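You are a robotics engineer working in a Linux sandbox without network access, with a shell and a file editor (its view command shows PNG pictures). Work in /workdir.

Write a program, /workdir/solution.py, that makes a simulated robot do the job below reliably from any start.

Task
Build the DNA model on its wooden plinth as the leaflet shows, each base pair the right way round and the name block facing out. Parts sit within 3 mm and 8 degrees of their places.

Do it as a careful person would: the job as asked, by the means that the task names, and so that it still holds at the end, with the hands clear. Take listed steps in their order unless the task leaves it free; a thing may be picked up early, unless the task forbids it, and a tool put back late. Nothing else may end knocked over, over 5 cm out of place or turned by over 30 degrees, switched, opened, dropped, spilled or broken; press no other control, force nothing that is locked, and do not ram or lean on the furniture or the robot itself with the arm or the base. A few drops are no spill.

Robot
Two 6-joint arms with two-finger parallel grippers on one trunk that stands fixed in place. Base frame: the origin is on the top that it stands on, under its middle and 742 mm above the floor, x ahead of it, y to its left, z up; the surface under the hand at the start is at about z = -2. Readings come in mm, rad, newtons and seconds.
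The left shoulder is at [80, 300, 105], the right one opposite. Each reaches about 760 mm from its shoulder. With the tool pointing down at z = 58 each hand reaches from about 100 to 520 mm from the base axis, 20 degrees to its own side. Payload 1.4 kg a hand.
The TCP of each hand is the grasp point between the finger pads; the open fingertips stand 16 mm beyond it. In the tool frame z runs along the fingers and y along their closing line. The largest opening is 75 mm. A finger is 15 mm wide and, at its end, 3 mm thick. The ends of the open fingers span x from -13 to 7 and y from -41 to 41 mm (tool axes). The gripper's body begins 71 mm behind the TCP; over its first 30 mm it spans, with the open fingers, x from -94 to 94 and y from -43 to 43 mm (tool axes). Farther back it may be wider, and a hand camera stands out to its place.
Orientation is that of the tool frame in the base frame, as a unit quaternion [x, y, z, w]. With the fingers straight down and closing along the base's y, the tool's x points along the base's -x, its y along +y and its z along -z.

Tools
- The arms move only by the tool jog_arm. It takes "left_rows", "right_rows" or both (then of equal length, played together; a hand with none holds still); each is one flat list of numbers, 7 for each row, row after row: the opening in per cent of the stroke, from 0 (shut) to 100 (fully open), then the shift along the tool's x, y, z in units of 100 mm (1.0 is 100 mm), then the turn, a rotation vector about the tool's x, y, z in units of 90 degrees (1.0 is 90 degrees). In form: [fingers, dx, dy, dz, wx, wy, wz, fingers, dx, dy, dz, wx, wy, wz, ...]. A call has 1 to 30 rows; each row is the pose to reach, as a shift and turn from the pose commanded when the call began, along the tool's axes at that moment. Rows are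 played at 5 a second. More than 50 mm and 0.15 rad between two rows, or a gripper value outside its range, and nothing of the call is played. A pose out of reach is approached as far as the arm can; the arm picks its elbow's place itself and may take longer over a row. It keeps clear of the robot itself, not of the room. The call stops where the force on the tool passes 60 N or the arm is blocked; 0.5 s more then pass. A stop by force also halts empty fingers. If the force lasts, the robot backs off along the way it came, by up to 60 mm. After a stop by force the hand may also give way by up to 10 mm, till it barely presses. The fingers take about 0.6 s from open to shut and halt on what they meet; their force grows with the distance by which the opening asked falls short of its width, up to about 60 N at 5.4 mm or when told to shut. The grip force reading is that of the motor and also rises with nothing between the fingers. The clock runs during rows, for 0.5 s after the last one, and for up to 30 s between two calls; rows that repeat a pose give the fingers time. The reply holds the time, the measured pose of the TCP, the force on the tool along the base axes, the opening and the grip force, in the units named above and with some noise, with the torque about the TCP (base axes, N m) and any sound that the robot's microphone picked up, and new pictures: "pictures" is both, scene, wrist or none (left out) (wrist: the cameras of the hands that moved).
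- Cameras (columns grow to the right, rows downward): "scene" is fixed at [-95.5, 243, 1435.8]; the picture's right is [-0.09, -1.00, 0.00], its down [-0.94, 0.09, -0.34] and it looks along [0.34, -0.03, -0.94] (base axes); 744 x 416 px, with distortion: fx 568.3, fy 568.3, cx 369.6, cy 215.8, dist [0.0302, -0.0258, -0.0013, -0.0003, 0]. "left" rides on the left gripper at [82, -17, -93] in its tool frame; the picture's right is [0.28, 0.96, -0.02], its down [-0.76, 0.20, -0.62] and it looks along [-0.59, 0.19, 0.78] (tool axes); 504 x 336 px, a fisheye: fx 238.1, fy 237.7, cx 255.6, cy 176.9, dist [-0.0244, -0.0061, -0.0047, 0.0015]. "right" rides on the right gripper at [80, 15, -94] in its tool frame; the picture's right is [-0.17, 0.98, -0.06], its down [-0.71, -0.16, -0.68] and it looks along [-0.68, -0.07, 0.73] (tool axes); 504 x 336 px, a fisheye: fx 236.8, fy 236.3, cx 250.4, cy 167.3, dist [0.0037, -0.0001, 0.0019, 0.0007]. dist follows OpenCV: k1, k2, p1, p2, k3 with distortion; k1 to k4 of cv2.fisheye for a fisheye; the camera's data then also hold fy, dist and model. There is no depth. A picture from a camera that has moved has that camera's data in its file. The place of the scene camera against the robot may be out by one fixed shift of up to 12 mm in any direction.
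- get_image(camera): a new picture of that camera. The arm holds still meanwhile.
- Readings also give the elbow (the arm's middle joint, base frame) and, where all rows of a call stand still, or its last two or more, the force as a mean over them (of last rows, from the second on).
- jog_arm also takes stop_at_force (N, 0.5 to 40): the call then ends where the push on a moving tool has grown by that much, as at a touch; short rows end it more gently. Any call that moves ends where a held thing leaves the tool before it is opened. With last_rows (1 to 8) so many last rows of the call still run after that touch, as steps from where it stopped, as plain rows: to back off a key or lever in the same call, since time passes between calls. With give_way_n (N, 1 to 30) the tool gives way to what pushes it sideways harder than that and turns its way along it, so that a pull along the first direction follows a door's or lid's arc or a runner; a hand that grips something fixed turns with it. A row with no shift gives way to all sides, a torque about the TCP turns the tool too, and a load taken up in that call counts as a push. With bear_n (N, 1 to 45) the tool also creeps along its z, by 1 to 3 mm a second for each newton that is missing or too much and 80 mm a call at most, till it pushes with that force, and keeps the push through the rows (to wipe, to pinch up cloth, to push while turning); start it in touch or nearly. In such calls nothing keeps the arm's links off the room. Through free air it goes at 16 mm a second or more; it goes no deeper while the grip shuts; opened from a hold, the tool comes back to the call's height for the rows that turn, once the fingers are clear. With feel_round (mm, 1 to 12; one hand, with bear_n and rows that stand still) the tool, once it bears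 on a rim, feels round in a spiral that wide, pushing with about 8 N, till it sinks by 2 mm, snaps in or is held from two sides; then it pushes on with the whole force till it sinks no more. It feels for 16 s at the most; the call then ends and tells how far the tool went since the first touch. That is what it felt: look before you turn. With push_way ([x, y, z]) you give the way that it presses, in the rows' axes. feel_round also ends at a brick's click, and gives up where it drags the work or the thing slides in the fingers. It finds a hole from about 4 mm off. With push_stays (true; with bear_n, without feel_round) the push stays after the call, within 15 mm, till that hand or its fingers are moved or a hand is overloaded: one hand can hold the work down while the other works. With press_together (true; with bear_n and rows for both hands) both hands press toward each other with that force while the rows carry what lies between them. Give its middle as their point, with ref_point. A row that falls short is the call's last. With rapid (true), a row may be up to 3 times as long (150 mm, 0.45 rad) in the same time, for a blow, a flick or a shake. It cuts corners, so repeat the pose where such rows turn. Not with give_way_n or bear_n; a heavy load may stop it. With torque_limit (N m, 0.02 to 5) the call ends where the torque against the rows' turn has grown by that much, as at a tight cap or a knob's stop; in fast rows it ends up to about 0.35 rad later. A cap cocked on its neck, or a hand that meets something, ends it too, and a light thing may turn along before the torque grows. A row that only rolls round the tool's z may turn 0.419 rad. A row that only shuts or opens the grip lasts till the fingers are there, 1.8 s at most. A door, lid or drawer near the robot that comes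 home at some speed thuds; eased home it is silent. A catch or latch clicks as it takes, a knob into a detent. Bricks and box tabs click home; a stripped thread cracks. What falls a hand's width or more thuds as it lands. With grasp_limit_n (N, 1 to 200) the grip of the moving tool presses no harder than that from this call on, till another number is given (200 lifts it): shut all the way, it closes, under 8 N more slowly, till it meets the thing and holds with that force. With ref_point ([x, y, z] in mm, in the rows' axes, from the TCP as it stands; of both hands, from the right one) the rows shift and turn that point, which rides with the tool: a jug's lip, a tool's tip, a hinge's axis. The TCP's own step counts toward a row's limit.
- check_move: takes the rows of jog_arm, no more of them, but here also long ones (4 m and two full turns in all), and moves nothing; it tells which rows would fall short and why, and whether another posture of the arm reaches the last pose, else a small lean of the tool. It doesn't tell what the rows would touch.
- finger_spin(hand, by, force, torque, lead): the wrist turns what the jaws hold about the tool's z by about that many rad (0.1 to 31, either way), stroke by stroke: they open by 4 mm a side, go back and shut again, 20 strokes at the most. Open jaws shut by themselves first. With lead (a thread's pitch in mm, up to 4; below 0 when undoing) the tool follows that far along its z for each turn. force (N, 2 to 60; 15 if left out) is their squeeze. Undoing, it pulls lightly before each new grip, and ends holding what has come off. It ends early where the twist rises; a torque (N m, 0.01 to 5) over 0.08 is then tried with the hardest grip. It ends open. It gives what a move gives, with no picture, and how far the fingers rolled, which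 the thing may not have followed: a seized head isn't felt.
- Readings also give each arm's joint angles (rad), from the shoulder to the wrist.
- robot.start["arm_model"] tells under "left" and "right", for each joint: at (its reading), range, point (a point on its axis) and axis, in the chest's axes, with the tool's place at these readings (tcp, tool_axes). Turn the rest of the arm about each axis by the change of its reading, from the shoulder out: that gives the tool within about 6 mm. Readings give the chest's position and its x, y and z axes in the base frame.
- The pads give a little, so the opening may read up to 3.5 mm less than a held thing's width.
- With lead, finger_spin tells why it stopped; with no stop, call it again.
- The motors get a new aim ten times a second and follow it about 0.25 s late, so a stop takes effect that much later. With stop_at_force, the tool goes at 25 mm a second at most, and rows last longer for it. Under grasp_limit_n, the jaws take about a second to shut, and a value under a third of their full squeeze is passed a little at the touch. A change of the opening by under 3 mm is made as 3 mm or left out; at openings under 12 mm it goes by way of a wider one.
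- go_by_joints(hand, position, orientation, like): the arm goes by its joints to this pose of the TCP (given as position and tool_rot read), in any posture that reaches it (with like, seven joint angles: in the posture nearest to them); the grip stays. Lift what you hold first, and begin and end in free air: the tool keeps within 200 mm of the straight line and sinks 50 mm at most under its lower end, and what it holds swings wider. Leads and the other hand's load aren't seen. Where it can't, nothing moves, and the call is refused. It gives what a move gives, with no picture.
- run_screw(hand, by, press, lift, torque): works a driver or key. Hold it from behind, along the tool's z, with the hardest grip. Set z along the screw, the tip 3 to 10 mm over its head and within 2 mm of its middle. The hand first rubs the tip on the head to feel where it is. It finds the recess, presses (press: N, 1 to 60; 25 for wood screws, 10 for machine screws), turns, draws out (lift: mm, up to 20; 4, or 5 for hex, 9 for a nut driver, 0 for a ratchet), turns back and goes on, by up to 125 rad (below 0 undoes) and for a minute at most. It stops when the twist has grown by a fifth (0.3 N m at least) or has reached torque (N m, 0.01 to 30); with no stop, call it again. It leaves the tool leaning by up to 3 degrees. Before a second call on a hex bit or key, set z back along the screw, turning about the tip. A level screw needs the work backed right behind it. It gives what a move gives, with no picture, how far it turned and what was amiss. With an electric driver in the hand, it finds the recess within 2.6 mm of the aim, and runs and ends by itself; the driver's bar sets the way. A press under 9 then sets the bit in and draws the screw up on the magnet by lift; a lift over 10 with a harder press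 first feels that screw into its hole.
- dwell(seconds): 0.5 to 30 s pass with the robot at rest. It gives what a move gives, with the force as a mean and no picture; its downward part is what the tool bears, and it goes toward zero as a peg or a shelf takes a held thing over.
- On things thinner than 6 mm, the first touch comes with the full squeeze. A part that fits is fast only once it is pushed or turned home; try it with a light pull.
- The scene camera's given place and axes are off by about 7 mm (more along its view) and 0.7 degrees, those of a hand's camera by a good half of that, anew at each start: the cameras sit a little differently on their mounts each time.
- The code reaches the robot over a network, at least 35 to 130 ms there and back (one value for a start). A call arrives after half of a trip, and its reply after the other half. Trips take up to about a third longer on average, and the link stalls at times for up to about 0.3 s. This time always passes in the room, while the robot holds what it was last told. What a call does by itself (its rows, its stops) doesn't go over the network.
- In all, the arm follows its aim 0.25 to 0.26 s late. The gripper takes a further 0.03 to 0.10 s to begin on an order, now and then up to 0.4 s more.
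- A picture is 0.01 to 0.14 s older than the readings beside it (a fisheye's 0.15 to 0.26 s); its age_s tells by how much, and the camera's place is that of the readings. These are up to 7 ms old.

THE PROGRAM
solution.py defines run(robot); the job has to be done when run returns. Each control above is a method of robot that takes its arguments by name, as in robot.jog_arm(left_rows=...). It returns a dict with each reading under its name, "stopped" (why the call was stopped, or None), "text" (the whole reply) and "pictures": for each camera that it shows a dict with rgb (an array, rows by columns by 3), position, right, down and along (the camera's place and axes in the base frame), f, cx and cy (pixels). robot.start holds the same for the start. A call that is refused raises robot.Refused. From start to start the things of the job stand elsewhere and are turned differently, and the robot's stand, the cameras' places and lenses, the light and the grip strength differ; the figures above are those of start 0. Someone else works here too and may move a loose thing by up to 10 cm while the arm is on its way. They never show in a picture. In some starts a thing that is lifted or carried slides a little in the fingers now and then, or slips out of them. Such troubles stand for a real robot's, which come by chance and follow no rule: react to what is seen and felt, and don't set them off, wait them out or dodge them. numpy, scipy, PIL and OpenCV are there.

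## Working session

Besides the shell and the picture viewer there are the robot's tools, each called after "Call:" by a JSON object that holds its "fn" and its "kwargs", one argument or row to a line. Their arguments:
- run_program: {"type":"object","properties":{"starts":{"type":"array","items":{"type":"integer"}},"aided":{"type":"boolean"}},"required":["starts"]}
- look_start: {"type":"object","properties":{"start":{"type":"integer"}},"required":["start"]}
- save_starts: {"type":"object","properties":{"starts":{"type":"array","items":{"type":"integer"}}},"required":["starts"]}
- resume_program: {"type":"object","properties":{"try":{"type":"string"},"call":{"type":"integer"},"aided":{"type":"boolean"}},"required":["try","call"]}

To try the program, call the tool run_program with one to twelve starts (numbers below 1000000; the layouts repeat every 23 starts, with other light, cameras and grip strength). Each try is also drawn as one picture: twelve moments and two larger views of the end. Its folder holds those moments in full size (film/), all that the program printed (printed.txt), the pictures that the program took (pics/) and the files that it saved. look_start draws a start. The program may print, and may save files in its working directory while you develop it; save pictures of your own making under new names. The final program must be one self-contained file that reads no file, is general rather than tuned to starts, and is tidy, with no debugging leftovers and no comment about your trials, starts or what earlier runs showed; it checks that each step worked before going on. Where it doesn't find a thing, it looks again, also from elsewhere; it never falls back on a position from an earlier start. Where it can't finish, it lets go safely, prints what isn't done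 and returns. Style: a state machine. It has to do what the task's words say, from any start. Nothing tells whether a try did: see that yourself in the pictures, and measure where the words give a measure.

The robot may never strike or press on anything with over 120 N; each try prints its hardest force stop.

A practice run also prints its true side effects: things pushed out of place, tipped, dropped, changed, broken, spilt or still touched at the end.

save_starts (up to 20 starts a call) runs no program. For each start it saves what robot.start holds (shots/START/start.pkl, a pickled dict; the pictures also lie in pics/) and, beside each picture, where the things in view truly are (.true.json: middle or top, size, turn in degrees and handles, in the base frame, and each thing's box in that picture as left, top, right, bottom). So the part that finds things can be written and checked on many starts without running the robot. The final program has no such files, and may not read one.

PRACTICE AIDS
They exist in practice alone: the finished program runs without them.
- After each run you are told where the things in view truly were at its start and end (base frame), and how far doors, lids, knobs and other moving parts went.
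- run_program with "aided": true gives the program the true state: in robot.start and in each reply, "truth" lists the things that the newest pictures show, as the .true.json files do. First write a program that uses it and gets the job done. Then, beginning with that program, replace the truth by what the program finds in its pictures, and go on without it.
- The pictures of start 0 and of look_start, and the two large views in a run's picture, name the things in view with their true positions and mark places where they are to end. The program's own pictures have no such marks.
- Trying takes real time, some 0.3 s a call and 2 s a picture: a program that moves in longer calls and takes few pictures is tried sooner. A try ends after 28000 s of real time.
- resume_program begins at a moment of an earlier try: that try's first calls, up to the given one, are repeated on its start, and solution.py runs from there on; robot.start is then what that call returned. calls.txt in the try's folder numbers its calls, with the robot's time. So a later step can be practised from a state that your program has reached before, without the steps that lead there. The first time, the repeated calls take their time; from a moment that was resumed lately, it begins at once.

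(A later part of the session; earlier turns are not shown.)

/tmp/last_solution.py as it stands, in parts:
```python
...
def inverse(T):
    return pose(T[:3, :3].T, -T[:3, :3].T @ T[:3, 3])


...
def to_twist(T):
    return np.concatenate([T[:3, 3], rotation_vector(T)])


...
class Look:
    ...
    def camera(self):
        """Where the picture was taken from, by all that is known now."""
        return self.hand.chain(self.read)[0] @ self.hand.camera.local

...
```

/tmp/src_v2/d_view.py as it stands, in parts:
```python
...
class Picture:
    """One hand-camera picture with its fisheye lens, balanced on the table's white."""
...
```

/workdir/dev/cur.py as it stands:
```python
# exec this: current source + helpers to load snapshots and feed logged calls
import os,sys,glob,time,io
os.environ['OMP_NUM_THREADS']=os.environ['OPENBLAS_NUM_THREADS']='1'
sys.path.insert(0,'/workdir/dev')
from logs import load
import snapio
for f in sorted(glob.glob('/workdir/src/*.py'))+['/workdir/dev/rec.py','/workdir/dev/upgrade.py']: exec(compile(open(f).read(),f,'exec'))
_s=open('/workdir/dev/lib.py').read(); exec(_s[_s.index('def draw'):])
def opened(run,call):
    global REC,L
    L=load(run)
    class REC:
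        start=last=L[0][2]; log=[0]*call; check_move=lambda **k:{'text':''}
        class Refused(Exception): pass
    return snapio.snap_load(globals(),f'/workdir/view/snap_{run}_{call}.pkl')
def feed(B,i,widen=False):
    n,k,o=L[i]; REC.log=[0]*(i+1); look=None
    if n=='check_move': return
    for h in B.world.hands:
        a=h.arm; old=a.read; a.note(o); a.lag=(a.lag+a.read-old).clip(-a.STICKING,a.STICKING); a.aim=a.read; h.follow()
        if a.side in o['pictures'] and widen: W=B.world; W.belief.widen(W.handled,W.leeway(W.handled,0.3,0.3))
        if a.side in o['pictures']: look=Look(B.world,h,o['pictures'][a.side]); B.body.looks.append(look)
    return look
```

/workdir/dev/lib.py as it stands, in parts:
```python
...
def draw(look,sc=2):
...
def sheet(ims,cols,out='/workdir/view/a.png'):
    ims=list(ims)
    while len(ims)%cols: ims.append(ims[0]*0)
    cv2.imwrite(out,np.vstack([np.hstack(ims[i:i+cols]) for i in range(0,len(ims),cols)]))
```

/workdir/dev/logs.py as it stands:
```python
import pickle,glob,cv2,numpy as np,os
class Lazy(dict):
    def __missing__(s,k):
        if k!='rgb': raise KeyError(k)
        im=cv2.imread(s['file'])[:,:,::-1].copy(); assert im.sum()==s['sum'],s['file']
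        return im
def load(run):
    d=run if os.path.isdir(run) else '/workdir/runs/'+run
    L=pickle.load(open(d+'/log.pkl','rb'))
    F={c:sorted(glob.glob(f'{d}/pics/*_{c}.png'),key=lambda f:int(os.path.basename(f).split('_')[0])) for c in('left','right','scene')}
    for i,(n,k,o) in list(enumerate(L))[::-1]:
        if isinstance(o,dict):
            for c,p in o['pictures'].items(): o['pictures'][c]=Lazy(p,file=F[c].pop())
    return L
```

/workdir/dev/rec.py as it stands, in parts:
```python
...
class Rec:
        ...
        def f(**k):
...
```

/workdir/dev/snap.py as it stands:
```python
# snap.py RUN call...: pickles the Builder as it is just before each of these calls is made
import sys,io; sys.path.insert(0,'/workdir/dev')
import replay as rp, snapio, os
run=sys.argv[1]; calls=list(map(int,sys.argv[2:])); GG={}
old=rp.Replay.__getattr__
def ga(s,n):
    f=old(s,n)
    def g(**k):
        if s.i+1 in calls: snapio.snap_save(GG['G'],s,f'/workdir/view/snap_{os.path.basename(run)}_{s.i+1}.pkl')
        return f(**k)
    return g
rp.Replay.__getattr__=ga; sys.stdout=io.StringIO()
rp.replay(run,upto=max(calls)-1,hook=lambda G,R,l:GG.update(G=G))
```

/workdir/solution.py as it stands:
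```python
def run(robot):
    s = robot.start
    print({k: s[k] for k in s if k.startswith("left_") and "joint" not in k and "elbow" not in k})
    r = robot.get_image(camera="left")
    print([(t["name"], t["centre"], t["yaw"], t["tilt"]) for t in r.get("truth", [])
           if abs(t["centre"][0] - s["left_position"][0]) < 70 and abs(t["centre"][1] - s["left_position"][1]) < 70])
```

Call:
{"fn": "resume_program", "kwargs": {
  "try": "039_start229",
  "call": 60,
  "aided": true
}}

```text
start 229: the program ran to its end; ended at 146 s after 1 calls; force stops 0; side effects: dna plinth is still touched; picture: runs/041_start229/film.png
truly, at the start (base frame, mm): model plinth middle [370.0, 276.0, 25.0], turned -98.0 degrees; name block middle [349.0, -140.0, 9.0], turned -39.0 degrees; backbone rung middle [204.0, 327.0, 12.0], turned -9.0 degrees; green and red base pair middle [196.0, -43.0, 4.0], turned -34.0 degrees; backbone rung middle [214.0, 398.0, 12.0], turned -12.0 degrees; green and red base pair middle [242.0, -131.0, 4.0], turned 24.0 degrees; backbone rung middle [223.0, 549.0, 12.0], turned 133.0 degrees; yellow and blue base pair middle [344.0, -53.0, 4.0], turned 178.0 degrees; backbone rung middle [240.0, 700.0, 12.0], turned 17.0 degrees; yellow and blue base pair middle [469.0, 67.0, 4.0], turned 176.0 degrees; backbone rung middle [624.0, 489.0, 12.0], turned 64.0 degrees; yellow and blue base pair middle [202.0, 176.0, 4.0], turned -160.0 degrees; backbone rung middle [489.0, 441.0, 12.0], turned -8.0 degrees; green and red base pair middle [221.0, 91.0, 4.0], turned -143.0 degrees; backbone rung middle [433.0, 572.0, 12.0], turned 112.0 degrees; green and red base pair middle [416.0, 129.0, 4.0], turned 156.0 degrees
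truly, at the end (base frame, mm): model plinth middle [371.0, 276.0, 25.0], turned -98.0 degrees; name block middle [322.0, 283.0, 29.0], turned -98.0 degrees; backbone rung middle [204.0, 327.0, 12.0], turned -9.0 degrees; green and red base pair middle [196.0, -43.0, 4.0], turned -34.0 degrees; backbone rung middle [214.0, 398.0, 12.0], turned -12.0 degrees; green and red base pair middle [242.0, -131.0, 4.0], turned 24.0 degrees; backbone rung middle [223.0, 549.0, 12.0], turned 133.0 degrees; yellow and blue base pair middle [344.0, -53.0, 4.0], turned 178.0 degrees; backbone rung middle [240.0, 700.0, 12.0], turned 17.0 degrees; yellow and blue base pair middle [469.0, 67.0, 4.0], turned 176.0 degrees; backbone rung middle [624.0, 489.0, 12.0], turned 64.0 degrees; yellow and blue base pair middle [202.0, 176.0, 4.0], turned -160.0 degrees; backbone rung middle [489.0, 441.0, 12.0], turned -8.0 degrees; backbone rung middle [433.0, 572.0, 12.0], turned 112.0 degrees; green and red base pair middle [416.0, 129.0, 4.0], turned 156.0 degrees; backbone rung middle [426.0, 734.0, 12.0], turned -24.0 degrees
{'left_position': [324.1, 282.7, 40.6], 'left_tool_rot': [-0.675, 0.737, -0.009, -0.015], 'left_contact_force': [0.3, 0.4, 0.3], 'left_mean force': [0.32, 0.5, 0.36], 'left_torque': [0.01, 0.05, -0.02], 'left_finger_gap': 23.2, 'left_finger_force': 58.0}
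[('model plinth', [371.0, 276.0, 25.0], -98.0, 0), ('name block', [322.0, 283.0, 29.0], -98.0, 0)]
```

```bash
cd /workdir && cp /tmp/final_v3.py solution.py && cat src/i_look.py
```

```text
# ---------------------------------------------------------------------------
# Bringing the belief up to date with a picture
# ---------------------------------------------------------------------------


class Look:
    """Fits what is known to one picture, finds what is new in it and drops what has gone."""

    FARTHEST = 520.0

    def __init__(self, world, hand, data):
        self.world, self.hand, self.belief = world, hand, world.belief
        self.picture = Picture(data)
        hand.white = self.picture.balance(hand.camera.pose(), hand.white)
        self.masks = colour_masks(self.picture.rgb)
        self.fits, self.misfits = {}, {}
        for finger in hand.fingers:
            if finger.sightings < 8 and hand.arm.gap > 30:
                self.track(finger)
        if world.handled in world.loose(CAP) and world.handled.parent is world.table:
            if world.is_astray(world.handled) or not world.handled.top_known:
                self.follow_cap(world.handled)
            if not world.handled.top_known:
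                self.find_lie(world.handled)
        self.track_parts(3.0)
        if self.is_bewildered():
            self.belief.loosen(hand.jaws, 5 * hand.WOBBLE)
            self.track_parts(12.0)
        self.discover(PLINTH)
        if world.sought:
            self.discount_known_colours()
        for kind in KINDS[1:]:
            self.discover(kind)
        self.track_parts(8.0)
        for part in [part for part in self.misfits if part in world.parts and self.is_gone(part)]:
            world.lose(part)
        for part in world.parts:
            if part in self.fits and part.parent is world.table and part.kind in PAIRS and not part.top_known:
                self.find_top(part)
        self.read, self.seen_scene = hand.arm.read, self.scene()[1]

    def camera(self):
        """Where the picture was taken from, by all that is known now."""
        return self.hand.chain(self.read)[0] @ self.hand.camera.local

    def sample(self, places, grounds=(TABLE,)):
        """How well each of a grid of places is seen against one of these grounds, and its colour."""
        materials = self.picture.materials(self.seen_scene, 4)
        free = sum(cv2.erode(np.float32(materials == ground), np.ones((3, 3), np.uint8)) for ground in grounds)
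        seen = apply(inverse(self.camera()), places).astype(np.float32)
        pixels = self.picture.pixels(seen).astype(np.float32)
        weight = cv2.remap(free, pixels / 4 - 0.5, None, cv2.INTER_NEAREST)
        return weight * np.minimum(1.0, 400 / np.linalg.norm(seen, axis=-1)) ** 2, self.picture.sample(pixels)

    def size_of(self, body):
        return 1.0 if body in self.hand.fingers else self.world.size

    def scene(self):
        """The bodies that may show, and their entries for tracing."""
        back = inverse(self.hand.camera.pose())
        bodies = self.hand.fingers + self.world.parts
        return bodies, [(body.shape, back @ body.pose(), self.size_of(body)) for body in bodies]

    def expect(self, body, size, local=np.eye(4)):
        """The pose in the camera at which a model of that size covers the body, and its Jacobian."""
        place = body.pose() @ local
        T = inverse(self.hand.camera.pose()) @ place
        jacobian = adjoint(inverse(place)) @ (body.jacobian() - self.hand.camera.jacobian())
        if body not in self.hand.fingers:
            T[:3, 3] *= size / self.world.size
            jacobian[:3] *= size / self.world.size
            jacobian[:3, self.world.scale.slot[0]] = -T[:3, 3] @ T[:3, :3] / self.world.size
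        return T, jacobian

    def doubt(self, body, local=np.eye(4)):
        T, jacobian = self.expect(body, self.size_of(body), local)
        return T, jacobian @ self.belief.covariance @ jacobian.T

    def blur(self, T, covariance):
        """By how many pixels a body's expected place in the picture may be off."""
        sight = unit(T[:3, 3] @ T[:3, :3])
        across = np.trace(covariance[:3, :3]) - sight @ covariance[:3, :3] @ sight
        mm = np.sqrt(across / 2 + 600 * np.trace(covariance[3:, 3:]))
        return mm * self.picture.focal[0] / np.linalg.norm(T[:3, 3])

    def take(self, body, fit):
        self.belief.absorb(lambda: self.expect(body, fit.size), fit.pose, fit.information, fit.pull)
        self.fits[body] = fit
        body.sightings += 1

    def track(self, body):
        T, covariance = self.doubt(body)
        bodies, scene = self.scene()
        setting = self.picture, scene, bodies.index(body), self.hand.camera.pose()[2, :3]
        fit = Fit(*setting, covariance, hunt=self.blur(T, covariance) > 2.0)
        pale, held = body.shape is BLOCK.shape, body is self.world.load_of(self.hand)
        # The held block hardly shows against its frame, whose edges could pass for a slide in the fingers.
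        least, least_slid = (0.33, 0.80) if pale and held else (0.45, 0.45) if pale or held else (0.58, 0.58)
        if body is self.world.handled:
            leeway = self.world.leeway(body, 3, 5)
            slid = Fit(*setting, covariance + leeway, hunt=True)
            if slid.quality > max(fit.quality + 0.08, least_slid):
                DEBUG("slid", body.kind.name, fit.quality, slid.quality, to_twist(inverse(T) @ slid.pose))
                self.belief.widen(body, leeway)
                fit, covariance = slid, covariance + leeway
        drift = to_twist(inverse(T) @ fit.pose)
        if fit.quality >= least and drift @ np.linalg.solve(covariance, drift) < 40:
            self.take(body, fit)
        else:
            self.misfits[body] = fit

    def track_parts(self, most_blur):
        eye = self.hand.camera.pose()[:3, 3]
        for part in sorted(self.world.parts, key=lambda p: np.linalg.norm(p.pose()[:3, 3] - eye)):
            T, covariance = self.doubt(part)
            if (part not in self.fits and part.parent is not self.world.other(self.hand).jaws
                    and np.linalg.norm(T[:3, 3]) < self.FARTHEST
                    and self.picture.inside(self.picture.pixels(T[:3, 3]), -20)
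                    and (part is self.world.handled or self.blur(T, covariance) < most_blur)):
                self.track(part)

    def evidence(self, part):
        """How much of the picture speaks for the part being where it is believed, less what speaks against."""
        fit = self.fits.get(part) or self.misfits.get(part)
        return (fit.quality - 0.45) * fit.count if fit else 0.0

    def is_bewildered(self):
        """Whether so little fits that it is the hand which is not where it is believed to be."""
        fitting, unfitting = (sum(fit.count for body, fit in fits.items() if body.parent is not self.hand.jaws)
                              for fits in (self.fits, self.misfits))
        return unfitting > 100 + 2 * fitting

    def backdrop(self, kind=None):
        """The scene's entries that can be relied on while looking for a part of this kind."""
        def is_sure(body):
            if kind is PLINTH and body.parent is self.world.plinth:
                body = body.parent
            return body in self.fits or body.parent is not self.world.table

        return [entry for body, entry in zip(*self.scene()) if is_sure(body)]

    def shown(self, part, points):
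        """The pixels of points of a part, and whether the part should show there."""
        bodies, scene = self.scene()
        seen = apply(scene[bodies.index(part)][1], points * self.world.size)
        pixels = self.picture.pixels(seen)
        return pixels, self.picture.inside(pixels) & (trace(scene, unit(seen))[1] == bodies.index(part))

    def is_gone(self, part):
        """Whether bare table shows where a loose part should be."""
        if part in self.fits or part.parent is not self.world.table or part.kind is PLINTH:
            return False
        if part.kind is BLOCK:
            return self.misfits[part].count > 110 and self.misfits[part].quality < 0.3
        pixels, shown = self.shown(part, part.shape.spots)
        column, row = pixels[shown].round().astype(int).T
        return shown.mean() > 0.5 and self.masks[TABLE][row, column].mean() > 0.65

    def find_top(self, pair):
        """Tells a pair's top, where that shows plainly, by the white letter on its shorter base."""
        eye = apply(inverse(pair.pose()), self.hand.camera.pose()[:3, 3])
        patch = np.mgrid[-33:-20, -6:7, 0:1].reshape(3, -1).T + UP * PAIR_HEIGHT * (eye[2] > 0)
        pixels, shown = self.shown(pair, patch)
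        contrast = self.picture.sample(pixels[None])[0, :, 0 if pair.kind is PAIR_GC else 2].std()
        lettered, blank = contrast > 0.12, contrast < 0.06 and np.linalg.norm(eye) < 340
        if shown.all() and abs(unit(eye)[2]) > 0.45 and (lettered or blank):
            pair.top_known = True
            if lettered != (eye[2] > 0):
                DEBUG("face down", contrast, eye)
                self.world.turn_over(pair, turn(x=np.pi))

    def follow_cap(self, cap):
        """Keeps up with a cap that may be rolling, by the nearest black patch."""
        eye, middle = self.hand.camera.pose()[:3, 3], apply(cap.pose(), UP * CAP_MIDDLE)
        rolls = [eye + ray * (middle - eye)[2] / ray[2] - middle for _, ray in self.patches(CAP, self.world.floor)]
        roll = min(rolls, key=np.linalg.norm, default=np.zeros(3))
        if 4 < np.linalg.norm(roll) < 90:
            cap.put(self.world.table, shift(*roll) @ cap.local, spread(2, 2))

    def find_lie(self, cap):
        """Lays the cap the way that matches its outlines best; one outline alone also fits its mirror image."""
        world, camera, scene, fits = self.world, self.hand.camera.pose(), self.backdrop(), []
        anchor = UP * CAP_MIDDLE * world.size
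        ray = unit(apply(cap.pose(), anchor) - camera[:3, 3])
        for level in (world.floor, world.floor + PLINTH_TOP * world.size):
            for guess in self.resting(CAP, CAP_LIES, anchor, ray, level):
                axes = adjoint(inverse(guess) @ shift(*apply(guess, anchor)))
                fits.append(Fit(self.picture, scene + [(CAP.shape, inverse(camera) @ guess, world.size)], len(scene),
                                camera[2, :3], axes * spread((4, 4, 1), (2, 2, 8)) ** 2 @ axes.T, hunt=True))
        cap.outlines.append([max(fit.merit(), 0.0) for fit in fits])
        cap.top_known = len(cap.outlines) % 3 == 0
        best = fits[np.sum(cap.outlines, axis=0).argmax()]
        DEBUG("lie", fits.index(best), best.quality, np.round(cap.outlines[-1]).astype(int).tolist())
        local = inverse(world.table.pose()) @ camera @ best.pose
        if best.merit() > 0 and best is fits[0]:
            cap.put(world.table, shift(*local[:2, 3]), spread((2, 2, 0.1), 0.1))
        elif best.merit() > 0:
            cap.put(world.table, local, spread(2, 2))

    def discount_known_colours(self):
        """Makes a colour count for little wherever a known body would show it."""
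        painted = PAINT[self.picture.materials(self.backdrop(), 3)].astype(np.float32)
        for material, mask in colour_masks(cv2.resize(painted, tuple(self.picture.size))).items():
            if material != TABLE:
                known = cv2.dilate(mask.astype(np.uint8), np.ones((5, 5), np.uint8))
                self.masks[material] = self.masks[material] * (1 - 0.7 * known)

    def agreement(self, shape, places, swell=1.0):
        """For each pose, the share of the shape's spots that the picture shows in their colour."""
        spots = (shape.spots + (swell - 1) * (shape.spots - shape.spots.mean(0))) * self.world.size
        pixels = self.picture.pixels(apply(inverse(self.hand.camera.pose()) @ places, spots))
        column, row = pixels.round().astype(int).clip(0, self.picture.size - 1).transpose(2, 0, 1)
        framed = self.picture.inside(pixels, 0)
        shares = [np.where(framed, self.masks[material][row, column], 0.3)[:, shape.spot_materials == material].mean(1)
                  for material in np.unique(shape.spot_materials)]
        return np.mean(shares, axis=0)

    def patches(self, kind, level):
        """For each patch of colour that no known body explains: which point of a part it would be, and its ray."""
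        for material, anchor, least_area, most_area in kind.patches:
            mask = cv2.morphologyEx(self.masks[material].astype(np.uint8), cv2.MORPH_OPEN,
                                    np.ones((3, 3), np.uint8))
            _, numbers, stats, middles = cv2.connectedComponentsWithStats(mask)
            for number in 1 + np.argsort(-stats[1:, cv2.CC_STAT_AREA]):
                camera, size = self.hand.camera.pose(), self.world.size
                ray = camera[:3, :3] @ self.picture.rays(middles[number])
                far = (level + anchor[2] * size - camera[2, 3]) / ray[2]
                area = stats[number, cv2.CC_STAT_AREA] * (far / self.picture.focal[0]) ** 2
                place = (camera[:3, 3] + far * ray)[:2]
                borne = level < self.world.floor + PLINTH_TOP or np.linalg.norm(place - self.world.peak()[:2]) < 90
                if not (0 < far < self.FARTHEST and ray[2] < -0.3 and least_area < area < most_area
                        and borne and self.world.is_open([place])[0]):
                    continue
                pixels = np.argwhere(numbers == number)[:, ::-1]
                behind = trace(self.backdrop(kind), self.picture.rays(pixels[::1 + len(pixels) // 40]))[3]
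                explained = np.isin(behind, (material, FINGER)) if self.may_be_astray(kind) else behind != TABLE
                if explained.mean() <= 0.4:
                    yield np.multiply(anchor, size), ray

    def may_be_astray(self, kind):
        return kind in self.world.sought and kind is not PLINTH

    def resting(self, kind, turns, anchor, ray, levels):
        """The poses of a part that is turned so, rests on these levels and has its anchor on the ray."""
        eye, beads = self.hand.camera.pose()[:3, 3], kind.shape.beads(6) * self.world.size
        heights = levels - (turns[:, 2] @ (beads[:, :3] - anchor).T - beads[:, 3]).min(1)
        return poses(turns, eye + np.outer((heights - eye[2]) / ray[2], ray) - turns @ anchor)

    def fit_standing(self, kind, anchor, ray):
        options = self.resting(kind, about(2, np.arange(0, 360, 4) * DEG), anchor, ray, self.world.floor)
        shares = self.agreement(kind.shape, options)
        if shares.max() <= 0.4:
            return None
        guess = options[sum(np.roll(shares, k) for k in range(-2, 3)).argmax()]
        return self.fit_plinth(guess) if kind is PLINTH else self.fit_new(kind, guess, 3, 0.1 if kind is CAP else 4)

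    def fit_tumbled(self, kind, anchor, ray, level):
        """Tries a part in all attitudes: first its colours, for each roll about its length, then its edges."""
        chance, guesses = np.random.default_rng(0), []
        for roll in np.arange(-45, 91 if kind in PAIRS else 271, 45) * DEG:
            tries = chance.normal((0, 0, roll, 0), (9, 0.45, 0.2, 14), (1500, 4))
            for reach in (1.0, 0.6, 0.3, 0.0):
                turns = about(2, tries[:, 0]) @ about(1, tries[:, 1]) @ about(0, tries[:, 2])
                options = self.resting(kind, turns, anchor, ray, level + np.abs(tries[:, 3]))
                options[:, :3, 3] += chance.normal(0, 1.5, (len(tries), 3))
                shares = self.agreement(kind.shape, options) - 0.4 * self.agreement(kind.shape, options, 1.3)
                tries = np.repeat(tries[np.argsort(-shares)[:12]], 25, axis=0)
                tries += reach * chance.normal(0, (0.06, 0.12, 0.15, 5), tries.shape)
            guesses.append((shares.max(), options[shares.argmax()]))
        guesses = sorted(guesses, key=lambda guess: -guess[0])[:4]
        return max((self.fit_freely(kind, guess) for share, guess in guesses if share > 0.35),
                   key=Fit.merit, default=None)

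    def fit_freely(self, kind, guess):
        camera, scene, fits = self.hand.camera.pose(), self.backdrop(kind), []
        T = inverse(camera) @ guess
        for leeway in (1.0, 0.5):
            sight = np.r_[unit(T[:3, 3] @ T[:3, :3]), 0, 0, 0]
            loose = leeway ** 2 * (np.diag(spread(2, (12, 5, 5)) ** 2) + np.outer(sight, sight) * 8 ** 2)
            fits.append(Fit(self.picture, scene + [(kind.shape, T, self.world.size)], len(scene),
                            camera[2, :3], loose, hunt=True))
            T = fits[-1].pose
        return max(fits, key=Fit.merit)

    def fit_new(self, kind, guess, mm, degrees):
        T, covariance = self.doubt(self.world.table, inverse(self.world.table.pose()) @ guess)
        sight = unit(T[:3, 3] @ T[:3, :3])
        loose = np.diag(spread((mm, mm, 0.3), (0.2, 0.2, degrees)) ** 2)
        loose[3:5, 3:5] += covariance[3:5, 3:5]
        loose[:3, :3] += np.outer(sight, sight) * covariance[2, 2] / sight[2] ** 2
        riders = [part for part in self.world.parts if kind is PLINTH and part.parent is self.world.plinth]
        scene = self.backdrop(kind) + [(part.shape, T @ part.local, self.world.size) for part in riders]
        return Fit(self.picture, scene + [(kind.shape, T, self.world.size)], len(scene),
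                   self.hand.camera.pose()[2, :3], loose, hunt=True)

    def fit_plinth(self, guess):
        """Finds the square slab, then its quarter turn; None where the picture does not tell that."""
        for leeway in ((14, 8), (1, 1)):
            fits = [self.fit_new(PLINTH, guess @ turn(z=k * np.pi / 2), *leeway) for k in range(4)]
            slab = self.hand.camera.pose() @ max(fits, key=lambda fit: fit.quality).pose
            guess = shift(*slab[:3, 3]) @ turn(z=yaw_of(slab))
        fits = [fit for fit in fits if fit.merit() > max(map(Fit.merit, fits)) - 20]
        if self.world.plinth:
            believed = self.doubt(self.world.plinth)[0]
            return min(fits, key=lambda fit: abs(yaw_of(inverse(believed) @ fit.pose)))
        return fits[0] if len(fits) == 1 else None

    def discover(self, kind):
        """Finds parts that stand on the table; one that is missed may also lie tumbled, even on the model."""
        floor, top = self.world.floor, self.world.peak()[2] - RISE
        for level in (floor, top) if self.may_be_astray(kind) and top > floor else (floor,):
            for anchor, ray in self.patches(kind, level):
                fit = self.fit_standing(kind, anchor, ray)
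                if fit and (fit.quality < 0.8 or fit.count < (120 if kind is PLINTH else 20)):
                    fit = None
                tumbled = self.may_be_astray(kind) and self.fit_tumbled(kind, anchor, ray, level)
                if tumbled and tumbled.count > 50 and tumbled.quality > (fit.quality + 0.06 if fit else 0.75):
                    self.admit(kind, tumbled, astray=True)
                elif fit:
                    self.admit(kind, fit)

    def admit(self, kind, fit, astray=False):
        """Takes a fit for the known part that it matches, or else for a new one."""
        options = []
        for part in self.world.loose(kind):
            T, jacobian = self.expect(part, fit.size)
            yaw = yaw_of(inverse(T) @ fit.pose)
            turned = fit.turned(wrap(yaw, kind.symmetry) - yaw)
            drift = to_twist(inverse(T) @ turned.pose)
            covariance = jacobian @ self.belief.covariance @ jacobian.T + turned.covariance
            options.append((drift @ np.linalg.solve(covariance, drift), np.linalg.norm(drift[:3]),
                            part, turned))
        if options and min(options, key=lambda o: o[0])[0] < 40:
            _, _, part, turned = min(options, key=lambda o: o[0])
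            if part not in self.fits:
                self.take(part, turned)
            return
        for _, distance, part, _ in options:
            if distance < 25:
                if part in self.fits:
                    return
                if kind is not PLINTH:
                    self.world.lose(part)
        self.take(self.world.add(kind, self.hand.camera.pose() @ fit.pose, astray), fit)
        if kind is PLINTH:
            # One view, maybe of a corner only, is too little to build on.
            self.belief.loosen(self.world.plinth, NUDGED)
```

```bash
cd /workdir && sed -n 1,215p src/h_world.py; (time python dev/snap.py runs/040_start229 7 22 24 28 29 35 83 136 153 165 2>&1 | tail -3)
```

```text
# ---------------------------------------------------------------------------
# What is believed about the parts and about the arms' errors
# ---------------------------------------------------------------------------


def spread(mm, degrees):
    """Standard deviations of a twist."""
    return np.r_[np.broadcast_to(mm, 3), np.broadcast_to(degrees, 3) * DEG]


LYING_ANYWHERE = spread((30, 30, 0.1), (0.1, 0.1, 20))
NUDGED = spread((4, 4, 0), (0, 0, 2))


def is_flat(T):
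    """Whether a pose over the table is that of a part standing on it."""
    return tilt_of(T) < 6 * DEG and T[2, 3] < 4


class Belief:
    """One Kalman filter over all that is estimated; each member owns a slice of its state."""

    def __init__(self):
        self.covariance, self.members = np.zeros((0, 0)), []

    def add(self, member, deviations):
        count = len(self.covariance)
        member.slot = np.arange(count, count + len(deviations))
        self.covariance = np.pad(self.covariance, (0, len(deviations)))
        self.members.append(member)
        self.loosen(member, deviations)

    def remove(self, member):
        self.members.remove(member)
        self.covariance = np.delete(np.delete(self.covariance, member.slot, 0), member.slot, 1)
        for other in self.members:
            other.slot = other.slot - len(member.slot) * (other.slot > member.slot[0])

    def loosen(self, member, deviations):
        self.covariance[member.slot, member.slot] += np.square(deviations)

    def widen(self, member, covariance):
        self.covariance[np.ix_(member.slot, member.slot)] += covariance

    def forget(self, member, deviations):
        self.covariance[member.slot] = self.covariance[:, member.slot] = 0.0
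        self.loosen(member, deviations)

    def absorb(self, predict, measured, information, pull=0.0):
        """Takes in a measured pose; predict gives the expected one and its Jacobian."""
        done = np.zeros(len(self.covariance))
        for _ in range(3):
            expected, jacobian = predict()
            cross = self.covariance @ jacobian.T
            gain = cross @ np.linalg.inv(np.eye(6) + information @ jacobian @ cross)
            surprise = to_twist(inverse(expected) @ measured) + jacobian @ done
            step = gain @ (pull + information @ surprise) - done
            for member in self.members:
                member.correct(step[member.slot])
            done += step
        self.covariance -= gain @ information @ cross.T
        self.covariance = (self.covariance + self.covariance.T) / 2


class Numbers:
    """Plain estimated numbers."""

    def __init__(self, belief, values, deviations):
        self.values = np.array(values, float)
        belief.add(self, deviations)

    def correct(self, step):
        self.values += step


class Frame:
    """An estimated pose relative to a parent frame."""

    def __init__(self, belief, parent, local, deviations):
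        self.belief, self.parent, self.local = belief, parent, local
        self.slide = np.eye(4)
        belief.add(self, deviations)

    def correct(self, step):
        self.local = self.local @ from_twist(step)

    def pose(self):
        return (self.parent.pose() if self.parent else np.eye(4)) @ self.slide @ self.local

    def jacobian(self):
        """How the frame's twist, about the base's origin and axes, depends on the state."""
        jacobian = self.parent.jacobian() if self.parent else np.zeros((6, len(self.belief.covariance)))
        jacobian[:, self.slot] = adjoint(self.pose())
        return jacobian

    def located(self):
        """The pose, and how a twist about the frame's own axes depends on the state."""
        return self.pose(), adjoint(inverse(self.pose())) @ self.jacobian()

    def put(self, parent, local, deviations):
        self.parent, self.local = parent, local
        self.belief.forget(self, deviations)


class Linkage(Numbers):
    """An arm's true end: its joints read with offsets, have backlash and sag under load."""

    def __init__(self, belief, kin):
        self.kin = kin
        self.foot = Frame(belief, None, shift(*kin.base), spread((12, 6, 5), (0.4, 1, 0.4)))
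        offsets, sag = (0.4, 0.6, 0.6, 3, 2, 2), (0, 0.4, 0.3, 0.6, 0, 0)
        backlash = (0.15, 0.05, 0.05, 0.05, 0.05, 0.05)
        super().__init__(belief, np.zeros(18), np.array(offsets + backlash + sag) * DEG)
        self.read, self.heading = np.zeros(6), np.zeros(6)

    def _levers(self, read):
        points = self.kin.chain(read)[1][..., :2]
        reach = np.linalg.norm(points[..., 4:5, :] - points, axis=-1)
        return reach * (0, 1 / 400, 1 / 250, 1 / 74, 0, 0)

    def errors(self, read, heading=0.0):
        """What has to be added to the joints' readings."""
        offsets, backlash, sag = self.values.reshape(3, 6)
        return offsets + backlash * heading + sag * self._levers(read)

    def mounting(self):
        return self.foot.pose() @ shift(*-self.kin.base)

    def pose(self):
        return self.mounting() @ self.kin.tool(self.read + self.errors(self.read, self.heading))

    def jacobian(self):
        by_joint = self.kin.jacobian(self.read + self.errors(self.read, self.heading), np.zeros(3))
        jacobian = self.foot.jacobian()
        by_joint = adjoint(self.mounting()) @ by_joint
        jacobian[:, self.slot] = np.hstack([by_joint, by_joint * self.heading,
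                                            by_joint * self._levers(self.read)])
        return jacobian


class Hand:
    """Where an arm's jaws, fingers and camera truly are."""

    WOBBLE = spread(0.45, 0.13)

    def __init__(self, belief, arm, start_picture):
        self.belief, self.arm = belief, arm
        self.linkage = Linkage(belief, arm.kin)
        self.flange = Frame(belief, self.linkage, np.eye(4), spread(1.5, 0.7))
        self.jaws = Frame(belief, self.flange, np.eye(4), self.WOBBLE)
        mount = inverse(arm.tool) @ start_picture.read_pose
        self.camera = Frame(belief, self.jaws, mount, spread(4, 0.35))
        self.fingers = [Frame(belief, self.jaws, np.eye(4), spread(0.25, 0.25)) for _ in FINGERS]
        for finger, side in zip(self.fingers, FINGERS):
            finger.shape, finger.sightings = FINGERS[side], 0
        # Whatever the joints' errors, the TCP is read to some millimetres in front of the arm.
        ahead = shift(*arm.kin.base) @ shift(340) @ DOWN
        self.linkage.read = arm.kin.solve(ahead)[0]
        belief.absorb(self.flange.located, ahead, np.diag(spread(3, 90) ** -2))
        self.rest = self.overview(np.sign(arm.kin.base[1]) * 50, 170, 160, 4)
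        self.bound_for, self.troubles, self.white = arm.tool, [], np.full(3, 170.0)
        self.follow()

    def overview(self, bearing, radius, height, lean):
        """A posture that holds the hand high over the table; the angles are in degrees."""
        kin = self.arm.kin
        T = shift(*kin.base[:2]) @ turn(z=bearing * DEG) @ shift(radius, 0, height) @ turn(y=-lean * DEG)
        return kin.solve(T @ DOWN)[0].clip(kin.low + 0.04, kin.high - 0.04)

    def follow(self):
        """Takes over the arm's latest readings. An error beyond the usual wobble lasts over short moves."""
        error = to_twist(self.jaws.local) * np.exp(-np.sum((self.arm.read - self.linkage.read) ** 2))
        error *= (np.abs(error) > 4 * self.WOBBLE).any()
        self.jaws.put(self.flange, from_twist(error), self.WOBBLE + 0.3 * np.abs(error))
        self.linkage.read, self.linkage.heading = self.arm.read, self.arm.lag / Arm.STICKING
        for finger, side in zip(self.fingers, FINGERS):
            finger.slide = shift(y=side * self.arm.gap / 2)

    def posture_for(self, T):
        """The readings at which the jaws have these poses, and the slack to the arm's limits."""
        kin = self.arm.kin
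        true, short = kin.solve(inverse(self.linkage.mounting()) @ T @ inverse(self.flange.local))
        read = true - self.linkage.errors(true - self.linkage.errors(true))
        # An outward shift of the foot stands for errors in the joints, so it adds nothing to the reach.
        outward = about(2, true[..., 0])[..., 0] @ (self.linkage.foot.local[:3, 3] - kin.base)
        least_bend = np.sqrt(0.15 ** 2 + 8 * outward.clip(0) / kin.links[1:3, 2].sum())
        return read, np.minimum(kin.slack(read), read[..., 2] - least_bend - short / 100)

    def reach(self, places, grips):
        """Postures for gripping things at these places, and how far they must lean to be in reach."""
        places, grips = (T[..., None, :, :] for T in np.broadcast_arrays(places, grips))
        leans = np.r_[-10:-4:2, -4:6:0.5, 6:26:2] * DEG
        swing = about(2, self.arm.kin.solve(places @ grips)[0][..., 0])
        R = swing @ about(1, -leans) @ swing.swapaxes(-1, -2) @ places[..., :3, :3]
        postures, slack = self.posture_for(poses(R, places[..., :3, 3]) @ grips)
        best = (np.minimum(slack, 0.04) - 0.2 * np.abs(leans)).argmax(-1)[..., None]
        in_reach = np.take_along_axis(slack, best, -1)[..., 0] >= 0.03
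        return (np.take_along_axis(postures, best[..., None], -2)[..., 0, :],
                np.where(in_reach, np.abs(leans[best[..., 0]]), np.inf))

    def bad_luck(self, jaws):
        """For poses of the jaws: about how often things have gone wrong on the way to such a pose."""
        return sum(np.exp(-(((jaws - T) / (0.7, 0.7, 0.7, 40)) ** 2).sum((-2, -1))) for T in self.troubles)

    def chain(self, read):
        """The jaws' poses and the joints' places and axes at these readings."""
        T, points, axes = self.arm.kin.chain(read + self.linkage.errors(read))
        mounting = self.linkage.mounting()
        return mounting @ T @ self.flange.local, apply(mounting, points), axes


class Part(Frame):
    """One piece of the kit."""

    def __init__(self, belief, kind, parent, local):
real	1m0.670s
user	0m53.822s
sys	0m6.918s
```

```bash
cd /workdir && cat > /tmp/t2.py <<'E'
exec(open('dev/cur.py').read())
np.set_printoptions(precision=2,suppress=True)
run='040_start229'
for c in (7,22,24,28,29,35,83,136,153,165):
    B=BUILDER=opened(run,c); W=B.world; h=W.hands[0]
    mount=inverse(Arm(REC,'left').tool)@Picture(L[0][2]['pictures']['left']).read_pose
    d=h.camera.local[:3,3]-mount[:3,3]; r=to_twist(inverse(mount)@h.camera.local)[3:]/DEG
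    print(c,'size %.3f'%W.size,'cam',d,r,'fingers',[to_twist(f.local)[:3] for f in h.fingers],[f.sightings for f in h.fingers], 'sd',np.sqrt(np.diag(W.belief.covariance))[h.camera.slot[:3]])
ims=[]
for c,i in ((22,23),(24,25),(28,29),(35,36),(136,137),(153,154)):
    B=BUILDER=opened(run,c); look=feed(B,i); im=draw(look,3.0); ims.append(im[330:900,560:1000])
sheet(ims,3)
E
python /tmp/t2.py; sed -n 100,240p src/d_view.py
```

```text
7 size 0.933 cam [ 3.51  0.86 -2.25] [-0.3  -0.03 -0.06] fingers [array([-0.01,  0.03,  0.03]), array([0., 0., 0.])] [5, 0] sd [0.73 0.63 0.88]
22 size 0.935 cam [ 3.63  0.73 -2.38] [-0.31 -0.   -0.05] fingers [array([-0.01,  0.03,  0.03]), array([0., 0., 0.])] [6, 0] sd [0.72 0.62 0.81]
24 size 0.937 cam [ 3.83  0.74 -2.65] [-0.32 -0.04 -0.06] fingers [array([ 0.01,  0.05, -0.  ]), array([0., 0., 0.])] [6, 0] sd [0.71 0.62 0.8 ]
28 size 0.938 cam [ 3.93  0.74 -2.84] [-0.3  -0.07 -0.07] fingers [array([ 0.03,  0.04, -0.01]), array([0., 0., 0.])] [6, 0] sd [0.71 0.62 0.79]
29 size 0.938 cam [ 3.93  0.74 -2.84] [-0.3  -0.07 -0.07] fingers [array([ 0.03,  0.04, -0.01]), array([0., 0., 0.])] [6, 0] sd [0.71 0.62 0.79]
35 size 0.937 cam [ 4.56  0.26 -3.88] [-0.27 -0.11 -0.13] fingers [array([ 0.09, -0.11, -0.03]), array([0., 0., 0.])] [6, 0] sd [0.68 0.61 0.71]
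83 size 0.936 cam [ 4.93 -0.13 -4.46] [-0.33 -0.1  -0.2 ] fingers [array([ 0.03, -0.22, -0.09]), array([0., 0., 0.])] [7, 0] sd [0.63 0.58 0.53]
136 size 0.936 cam [ 5.98 -1.5  -5.47] [-0.44  0.02 -0.19] fingers [array([ 0.08, -0.67, -0.05]), array([-0.1 ,  0.69,  0.09])] [8, 1] sd [0.53 0.44 0.38]
153 size 0.935 cam [ 5.97 -1.47 -5.44] [-0.44  0.01 -0.19] fingers [array([ 0.08, -0.68, -0.04]), array([-0.11,  0.7 ,  0.09])] [8, 1] sd [0.53 0.44 0.38]
165 size 0.936 cam [ 5.92 -1.51 -5.46] [-0.42  0.02 -0.22] fingers [array([ 0.08, -0.71, -0.02]), array([-0.12,  0.68,  0.08])] [8, 1] sd [0.51 0.43 0.35]
  [29] slid name block 0.28 0.86 [-1.45  2.3  -0.25] [-1.28 -0.38 -0.54] 

    def __init__(self, picture, scene, number, up, least_step=0.2):
        shape, T, size = scene[number]
        points, ways, solids = shape.contour(inverse(T)[:3, 3] / size)
        seen = apply(T, points * size)
        pixels = picture.pixels(seen)
        framed = np.flatnonzero(picture.inside(pixels))
        cells = np.floor(pixels[framed] / 2.0) @ (1, 1000) + solids[framed] * 1e6
        keep = framed[np.unique(cells, return_index=True)[1]]
        points, seen, pixels, solids = points[keep], seen[keep], pixels[keep], solids[keep]
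        across = unit(picture.pixels(seen + 0.1 * ways[keep] @ T[:3, :3].T) - pixels)[:, ::-1] * (1, -1)
        probes = pixels + np.array([0.0, -0.4, 0.4, -2.0, 2.0])[:, None, None] * across
        depth, entry, solid, material, normal = (
            a.reshape(5, len(points), *a.shape[1:])
            for a in trace(scene, picture.rays(probes.reshape(-1, 2))))
        far, upward = np.linalg.norm(seen, axis=1), normal @ up
        # The upright faces of the plinth's steel fittings mirror its wood.
        material[(material == STEEL) & (upward < 0.3)] = WOOD
        shade = np.where(entry < 0, 1.0, 0.62 + 0.38 * upward.clip(-0.3))
        colour = PAINT[material] * shade[..., None]
        step, wide_step = colour[2] - colour[1], colour[4] - colour[3]
        # Of two pale faces either may look lighter; only grey plastic is never lighter than the table.
        pale = (np.isin(material, (WHITE, TABLE, STEEL, GREY)).all(0)
                & ((entry[1] != entry[2]) | ((normal[1] * normal[2]).sum(1) < 0.8)))
        either_way = pale & (material == WHITE).any(0)
        step[either_way] = wide_step[either_way] = 0.35
        good = ((depth[0] > far - 1.5) & (depth[1:3].min(0) > far - 8.0)
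                & ((entry[1:3] == number) & (solid[1:3] == solids)).any(0)
                & (material != UNKNOWN).all(0) & (material[1:3] == material[3:5]).all(0)
                & (np.linalg.norm([step, wide_step], axis=2) > least_step).all(0))
        self.points, self.across, self.step = points[good] * size, across[good], wide_step[good]
        self.pale, self.either_way = pale[good], either_way[good]
        self.pixels_per_mm = picture.focal[0] / far[good]
        # To a level view, tops show the room's sheen rather than their own colour.
        glancing = ((entry >= 0) & (upward > 0.98))[1:3].any(0) & (seen @ up > -0.3 * far)
        self.trust = (np.select([pale, material[1] == material[2]], [0.4, 0.25], 1.0) * (1 - 0.7 * glancing))[good]
        self.solids = solids[good]  # DEBUG

    def _probe(self):
        """Weights that turn a colour difference into a share of the expected step."""
        probe = self.step - 0.6 * self.step.mean(1, keepdims=True)
        return probe / (probe * self.step).sum(1, keepdims=True)

    def hunt(self, picture, T, covariance):
        """The twist, of many drawn from the covariance, that lays most points on their edges."""
        chance = np.random.default_rng(0)
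        some = chance.permutation(len(self.points))[:80]
        points, across, probe = self.points[some], self.across[some], self._probe()[some]
        best = mean = np.zeros(6)
        for reach in (3.5, 3.0, 2.5, 2.0, 1.5):
            twists = np.vstack([best, chance.multivariate_normal(mean, covariance, 300)])
            turns = Rotation.from_rotvec(twists[:, 3:]).as_matrix()
            pixels = picture.pixels(apply(T, points @ turns.transpose(0, 2, 1) + twists[:, None, :3]))
            step = picture.sample(pixels + reach * across) - picture.sample(pixels - reach * across)
            step = (step * probe).sum(2)
            score = np.where(self.either_way[some], np.abs(step), step).clip(0, 0.6) @ self.trust[some]
            elite = twists[np.argsort(-score)[:20]]
            best, mean, covariance = elite[0], elite[:8].mean(0), np.cov(elite.T) + 0.05 * covariance
        return best

    def search(self, picture, T, span):
        """Where each edge point shows within span pixels, and how clearly, from 0 to 1."""
        pixels = picture.pixels(apply(T, self.points))
        offsets = np.arange(-span - 3.5, span + 3.51, 0.5)
        line = pixels[:, None] + offsets[:, None] * self.across[:, None]
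        stretch = np.where(self.pale, 2.0, 0.6) * self.pixels_per_mm
        along = self.across[:, None, ::-1] * (1, -1) * stretch.clip(0.8)[:, None, None]
        colours = np.mean([picture.sample(line + share * along) for share in np.linspace(-1, 1, 5)], axis=0)
        profile = np.einsum("nkc,nc->nk", colours, self._probe())
        slope = (profile[:, 4:] - profile[:, :-4] + profile[:, 3:-1] - profile[:, 1:-3]) / 3
        slope[self.either_way] = np.abs(slope[self.either_way])
        # A faint edge stands out from the soft shadows around it by being sharp.
        slope[self.pale] = 2.5 * white_tophat(slope[self.pale], size=(1, 13))
        peak, before, after = slope[:, 5:-5], slope[:, 4:-6], slope[:, 6:-4]
        offsets = offsets[7:-7]
        score = np.minimum(peak, 0.4) * (1 - 0.5 * (offsets / (span + 0.5)) ** 2)
        score = np.where((peak >= before) & (peak > after), score, 0.0)
        rows, best = np.arange(len(pixels)), score.argmax(1)
        peak, before, after = peak[rows, best], before[rows, best], after[rows, best]
        fine = 0.25 * (after - before) / np.maximum(2 * peak - before - after, 1e-6)
        clarity = (score[rows, best] > 0) * (peak > 0.09) * np.minimum(peak / 0.2, 1.0)
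        return pixels + (offsets[best] + fine.clip(-0.5, 0.5))[:, None] * self.across, clarity

    def misfit(self, picture, T, targets):
        """Each point's distance from its edge in pixels, and its slope by a twist of the body."""
        seen = apply(T, self.points)
        nudged = picture.pixels(seen + 0.01 * np.vstack([np.zeros(3), T[:3, :3].T])[:, None])
        off = ((nudged - targets) * self.across).sum(2)
        slope = (off[1:] - off[0]).T / 0.01
        return off[0], np.hstack([slope, np.cross(self.points, slope)])


class Fit:
    """A body's pose in the camera, fitted to the picture from a guess with a known covariance."""

    EDGE_NOISE = 0.35
    FEWEST_POINTS = 14

    def __init__(self, picture, scene, number, up, covariance, hunt=False):
        scene = list(scene)
        shape, guess, self.size = scene[number]
        self.pose, self.quality, self.count = guess, 0.0, 0
        stiffness = np.linalg.inv(covariance)
        for spans in ((), (3, 2), (2,)) if hunt else ((4, 3, 2), (2,)):
            scene[number] = (shape, self.pose, self.size)
            self.outline = outline = Outline(picture, scene, number, up)
            if len(outline.points) < self.FEWEST_POINTS:
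                return
            if not spans:
                self.pose = guess @ from_twist(outline.hunt(picture, guess, covariance))
            for span in spans:
                targets, clarity = outline.search(picture, self.pose, span)
                for width in (0.6 * span, 0.3 * span):
                    off, slope = outline.misfit(picture, self.pose, targets)
                    weight = clarity * outline.trust / (1 + (off / width) ** 2) ** 2 / width ** 2
                    drift = to_twist(inverse(guess) @ self.pose)
                    twist = np.linalg.solve((slope.T * weight) @ slope + stiffness,
                                            -(slope.T * weight) @ off - stiffness @ drift)
                    self.pose = self.pose @ from_twist(twist)
        off, slope = outline.misfit(picture, self.pose, targets)
        weight = clarity * outline.trust / (1 + (off / 0.6) ** 2) ** 2
        # Neighbouring points share their errors, so many of them count for only a few.
        weight /= self.EDGE_NOISE ** 2 * max(1.0, weight.sum() / 25)
        self.information, self.pull = (slope.T * weight) @ slope, -(slope.T * weight) @ off
        self.covariance = np.linalg.inv(self.information + stiffness)
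        self.matched = (clarity > 0) & (np.abs(off) < 0.7 + 0.3 * outline.pixels_per_mm)
        self.count = len(off)
        self.quality = self.matched @ outline.trust / outline.trust.sum()

    def merit(self):
        return (self.quality - 0.6) * self.count

    def turned(self, yaw):
        """The same fit for a body that looks alike after this turn about its z."""
        twin, change = copy.copy(self), adjoint(turn(z=yaw))
        twin.pose, twin.pull = self.pose @ turn(z=yaw), change.T @ self.pull
        twin.information = change.T @ self.information @ change
        twin.covariance = change.T @ self.covariance @ change
        return twin
```

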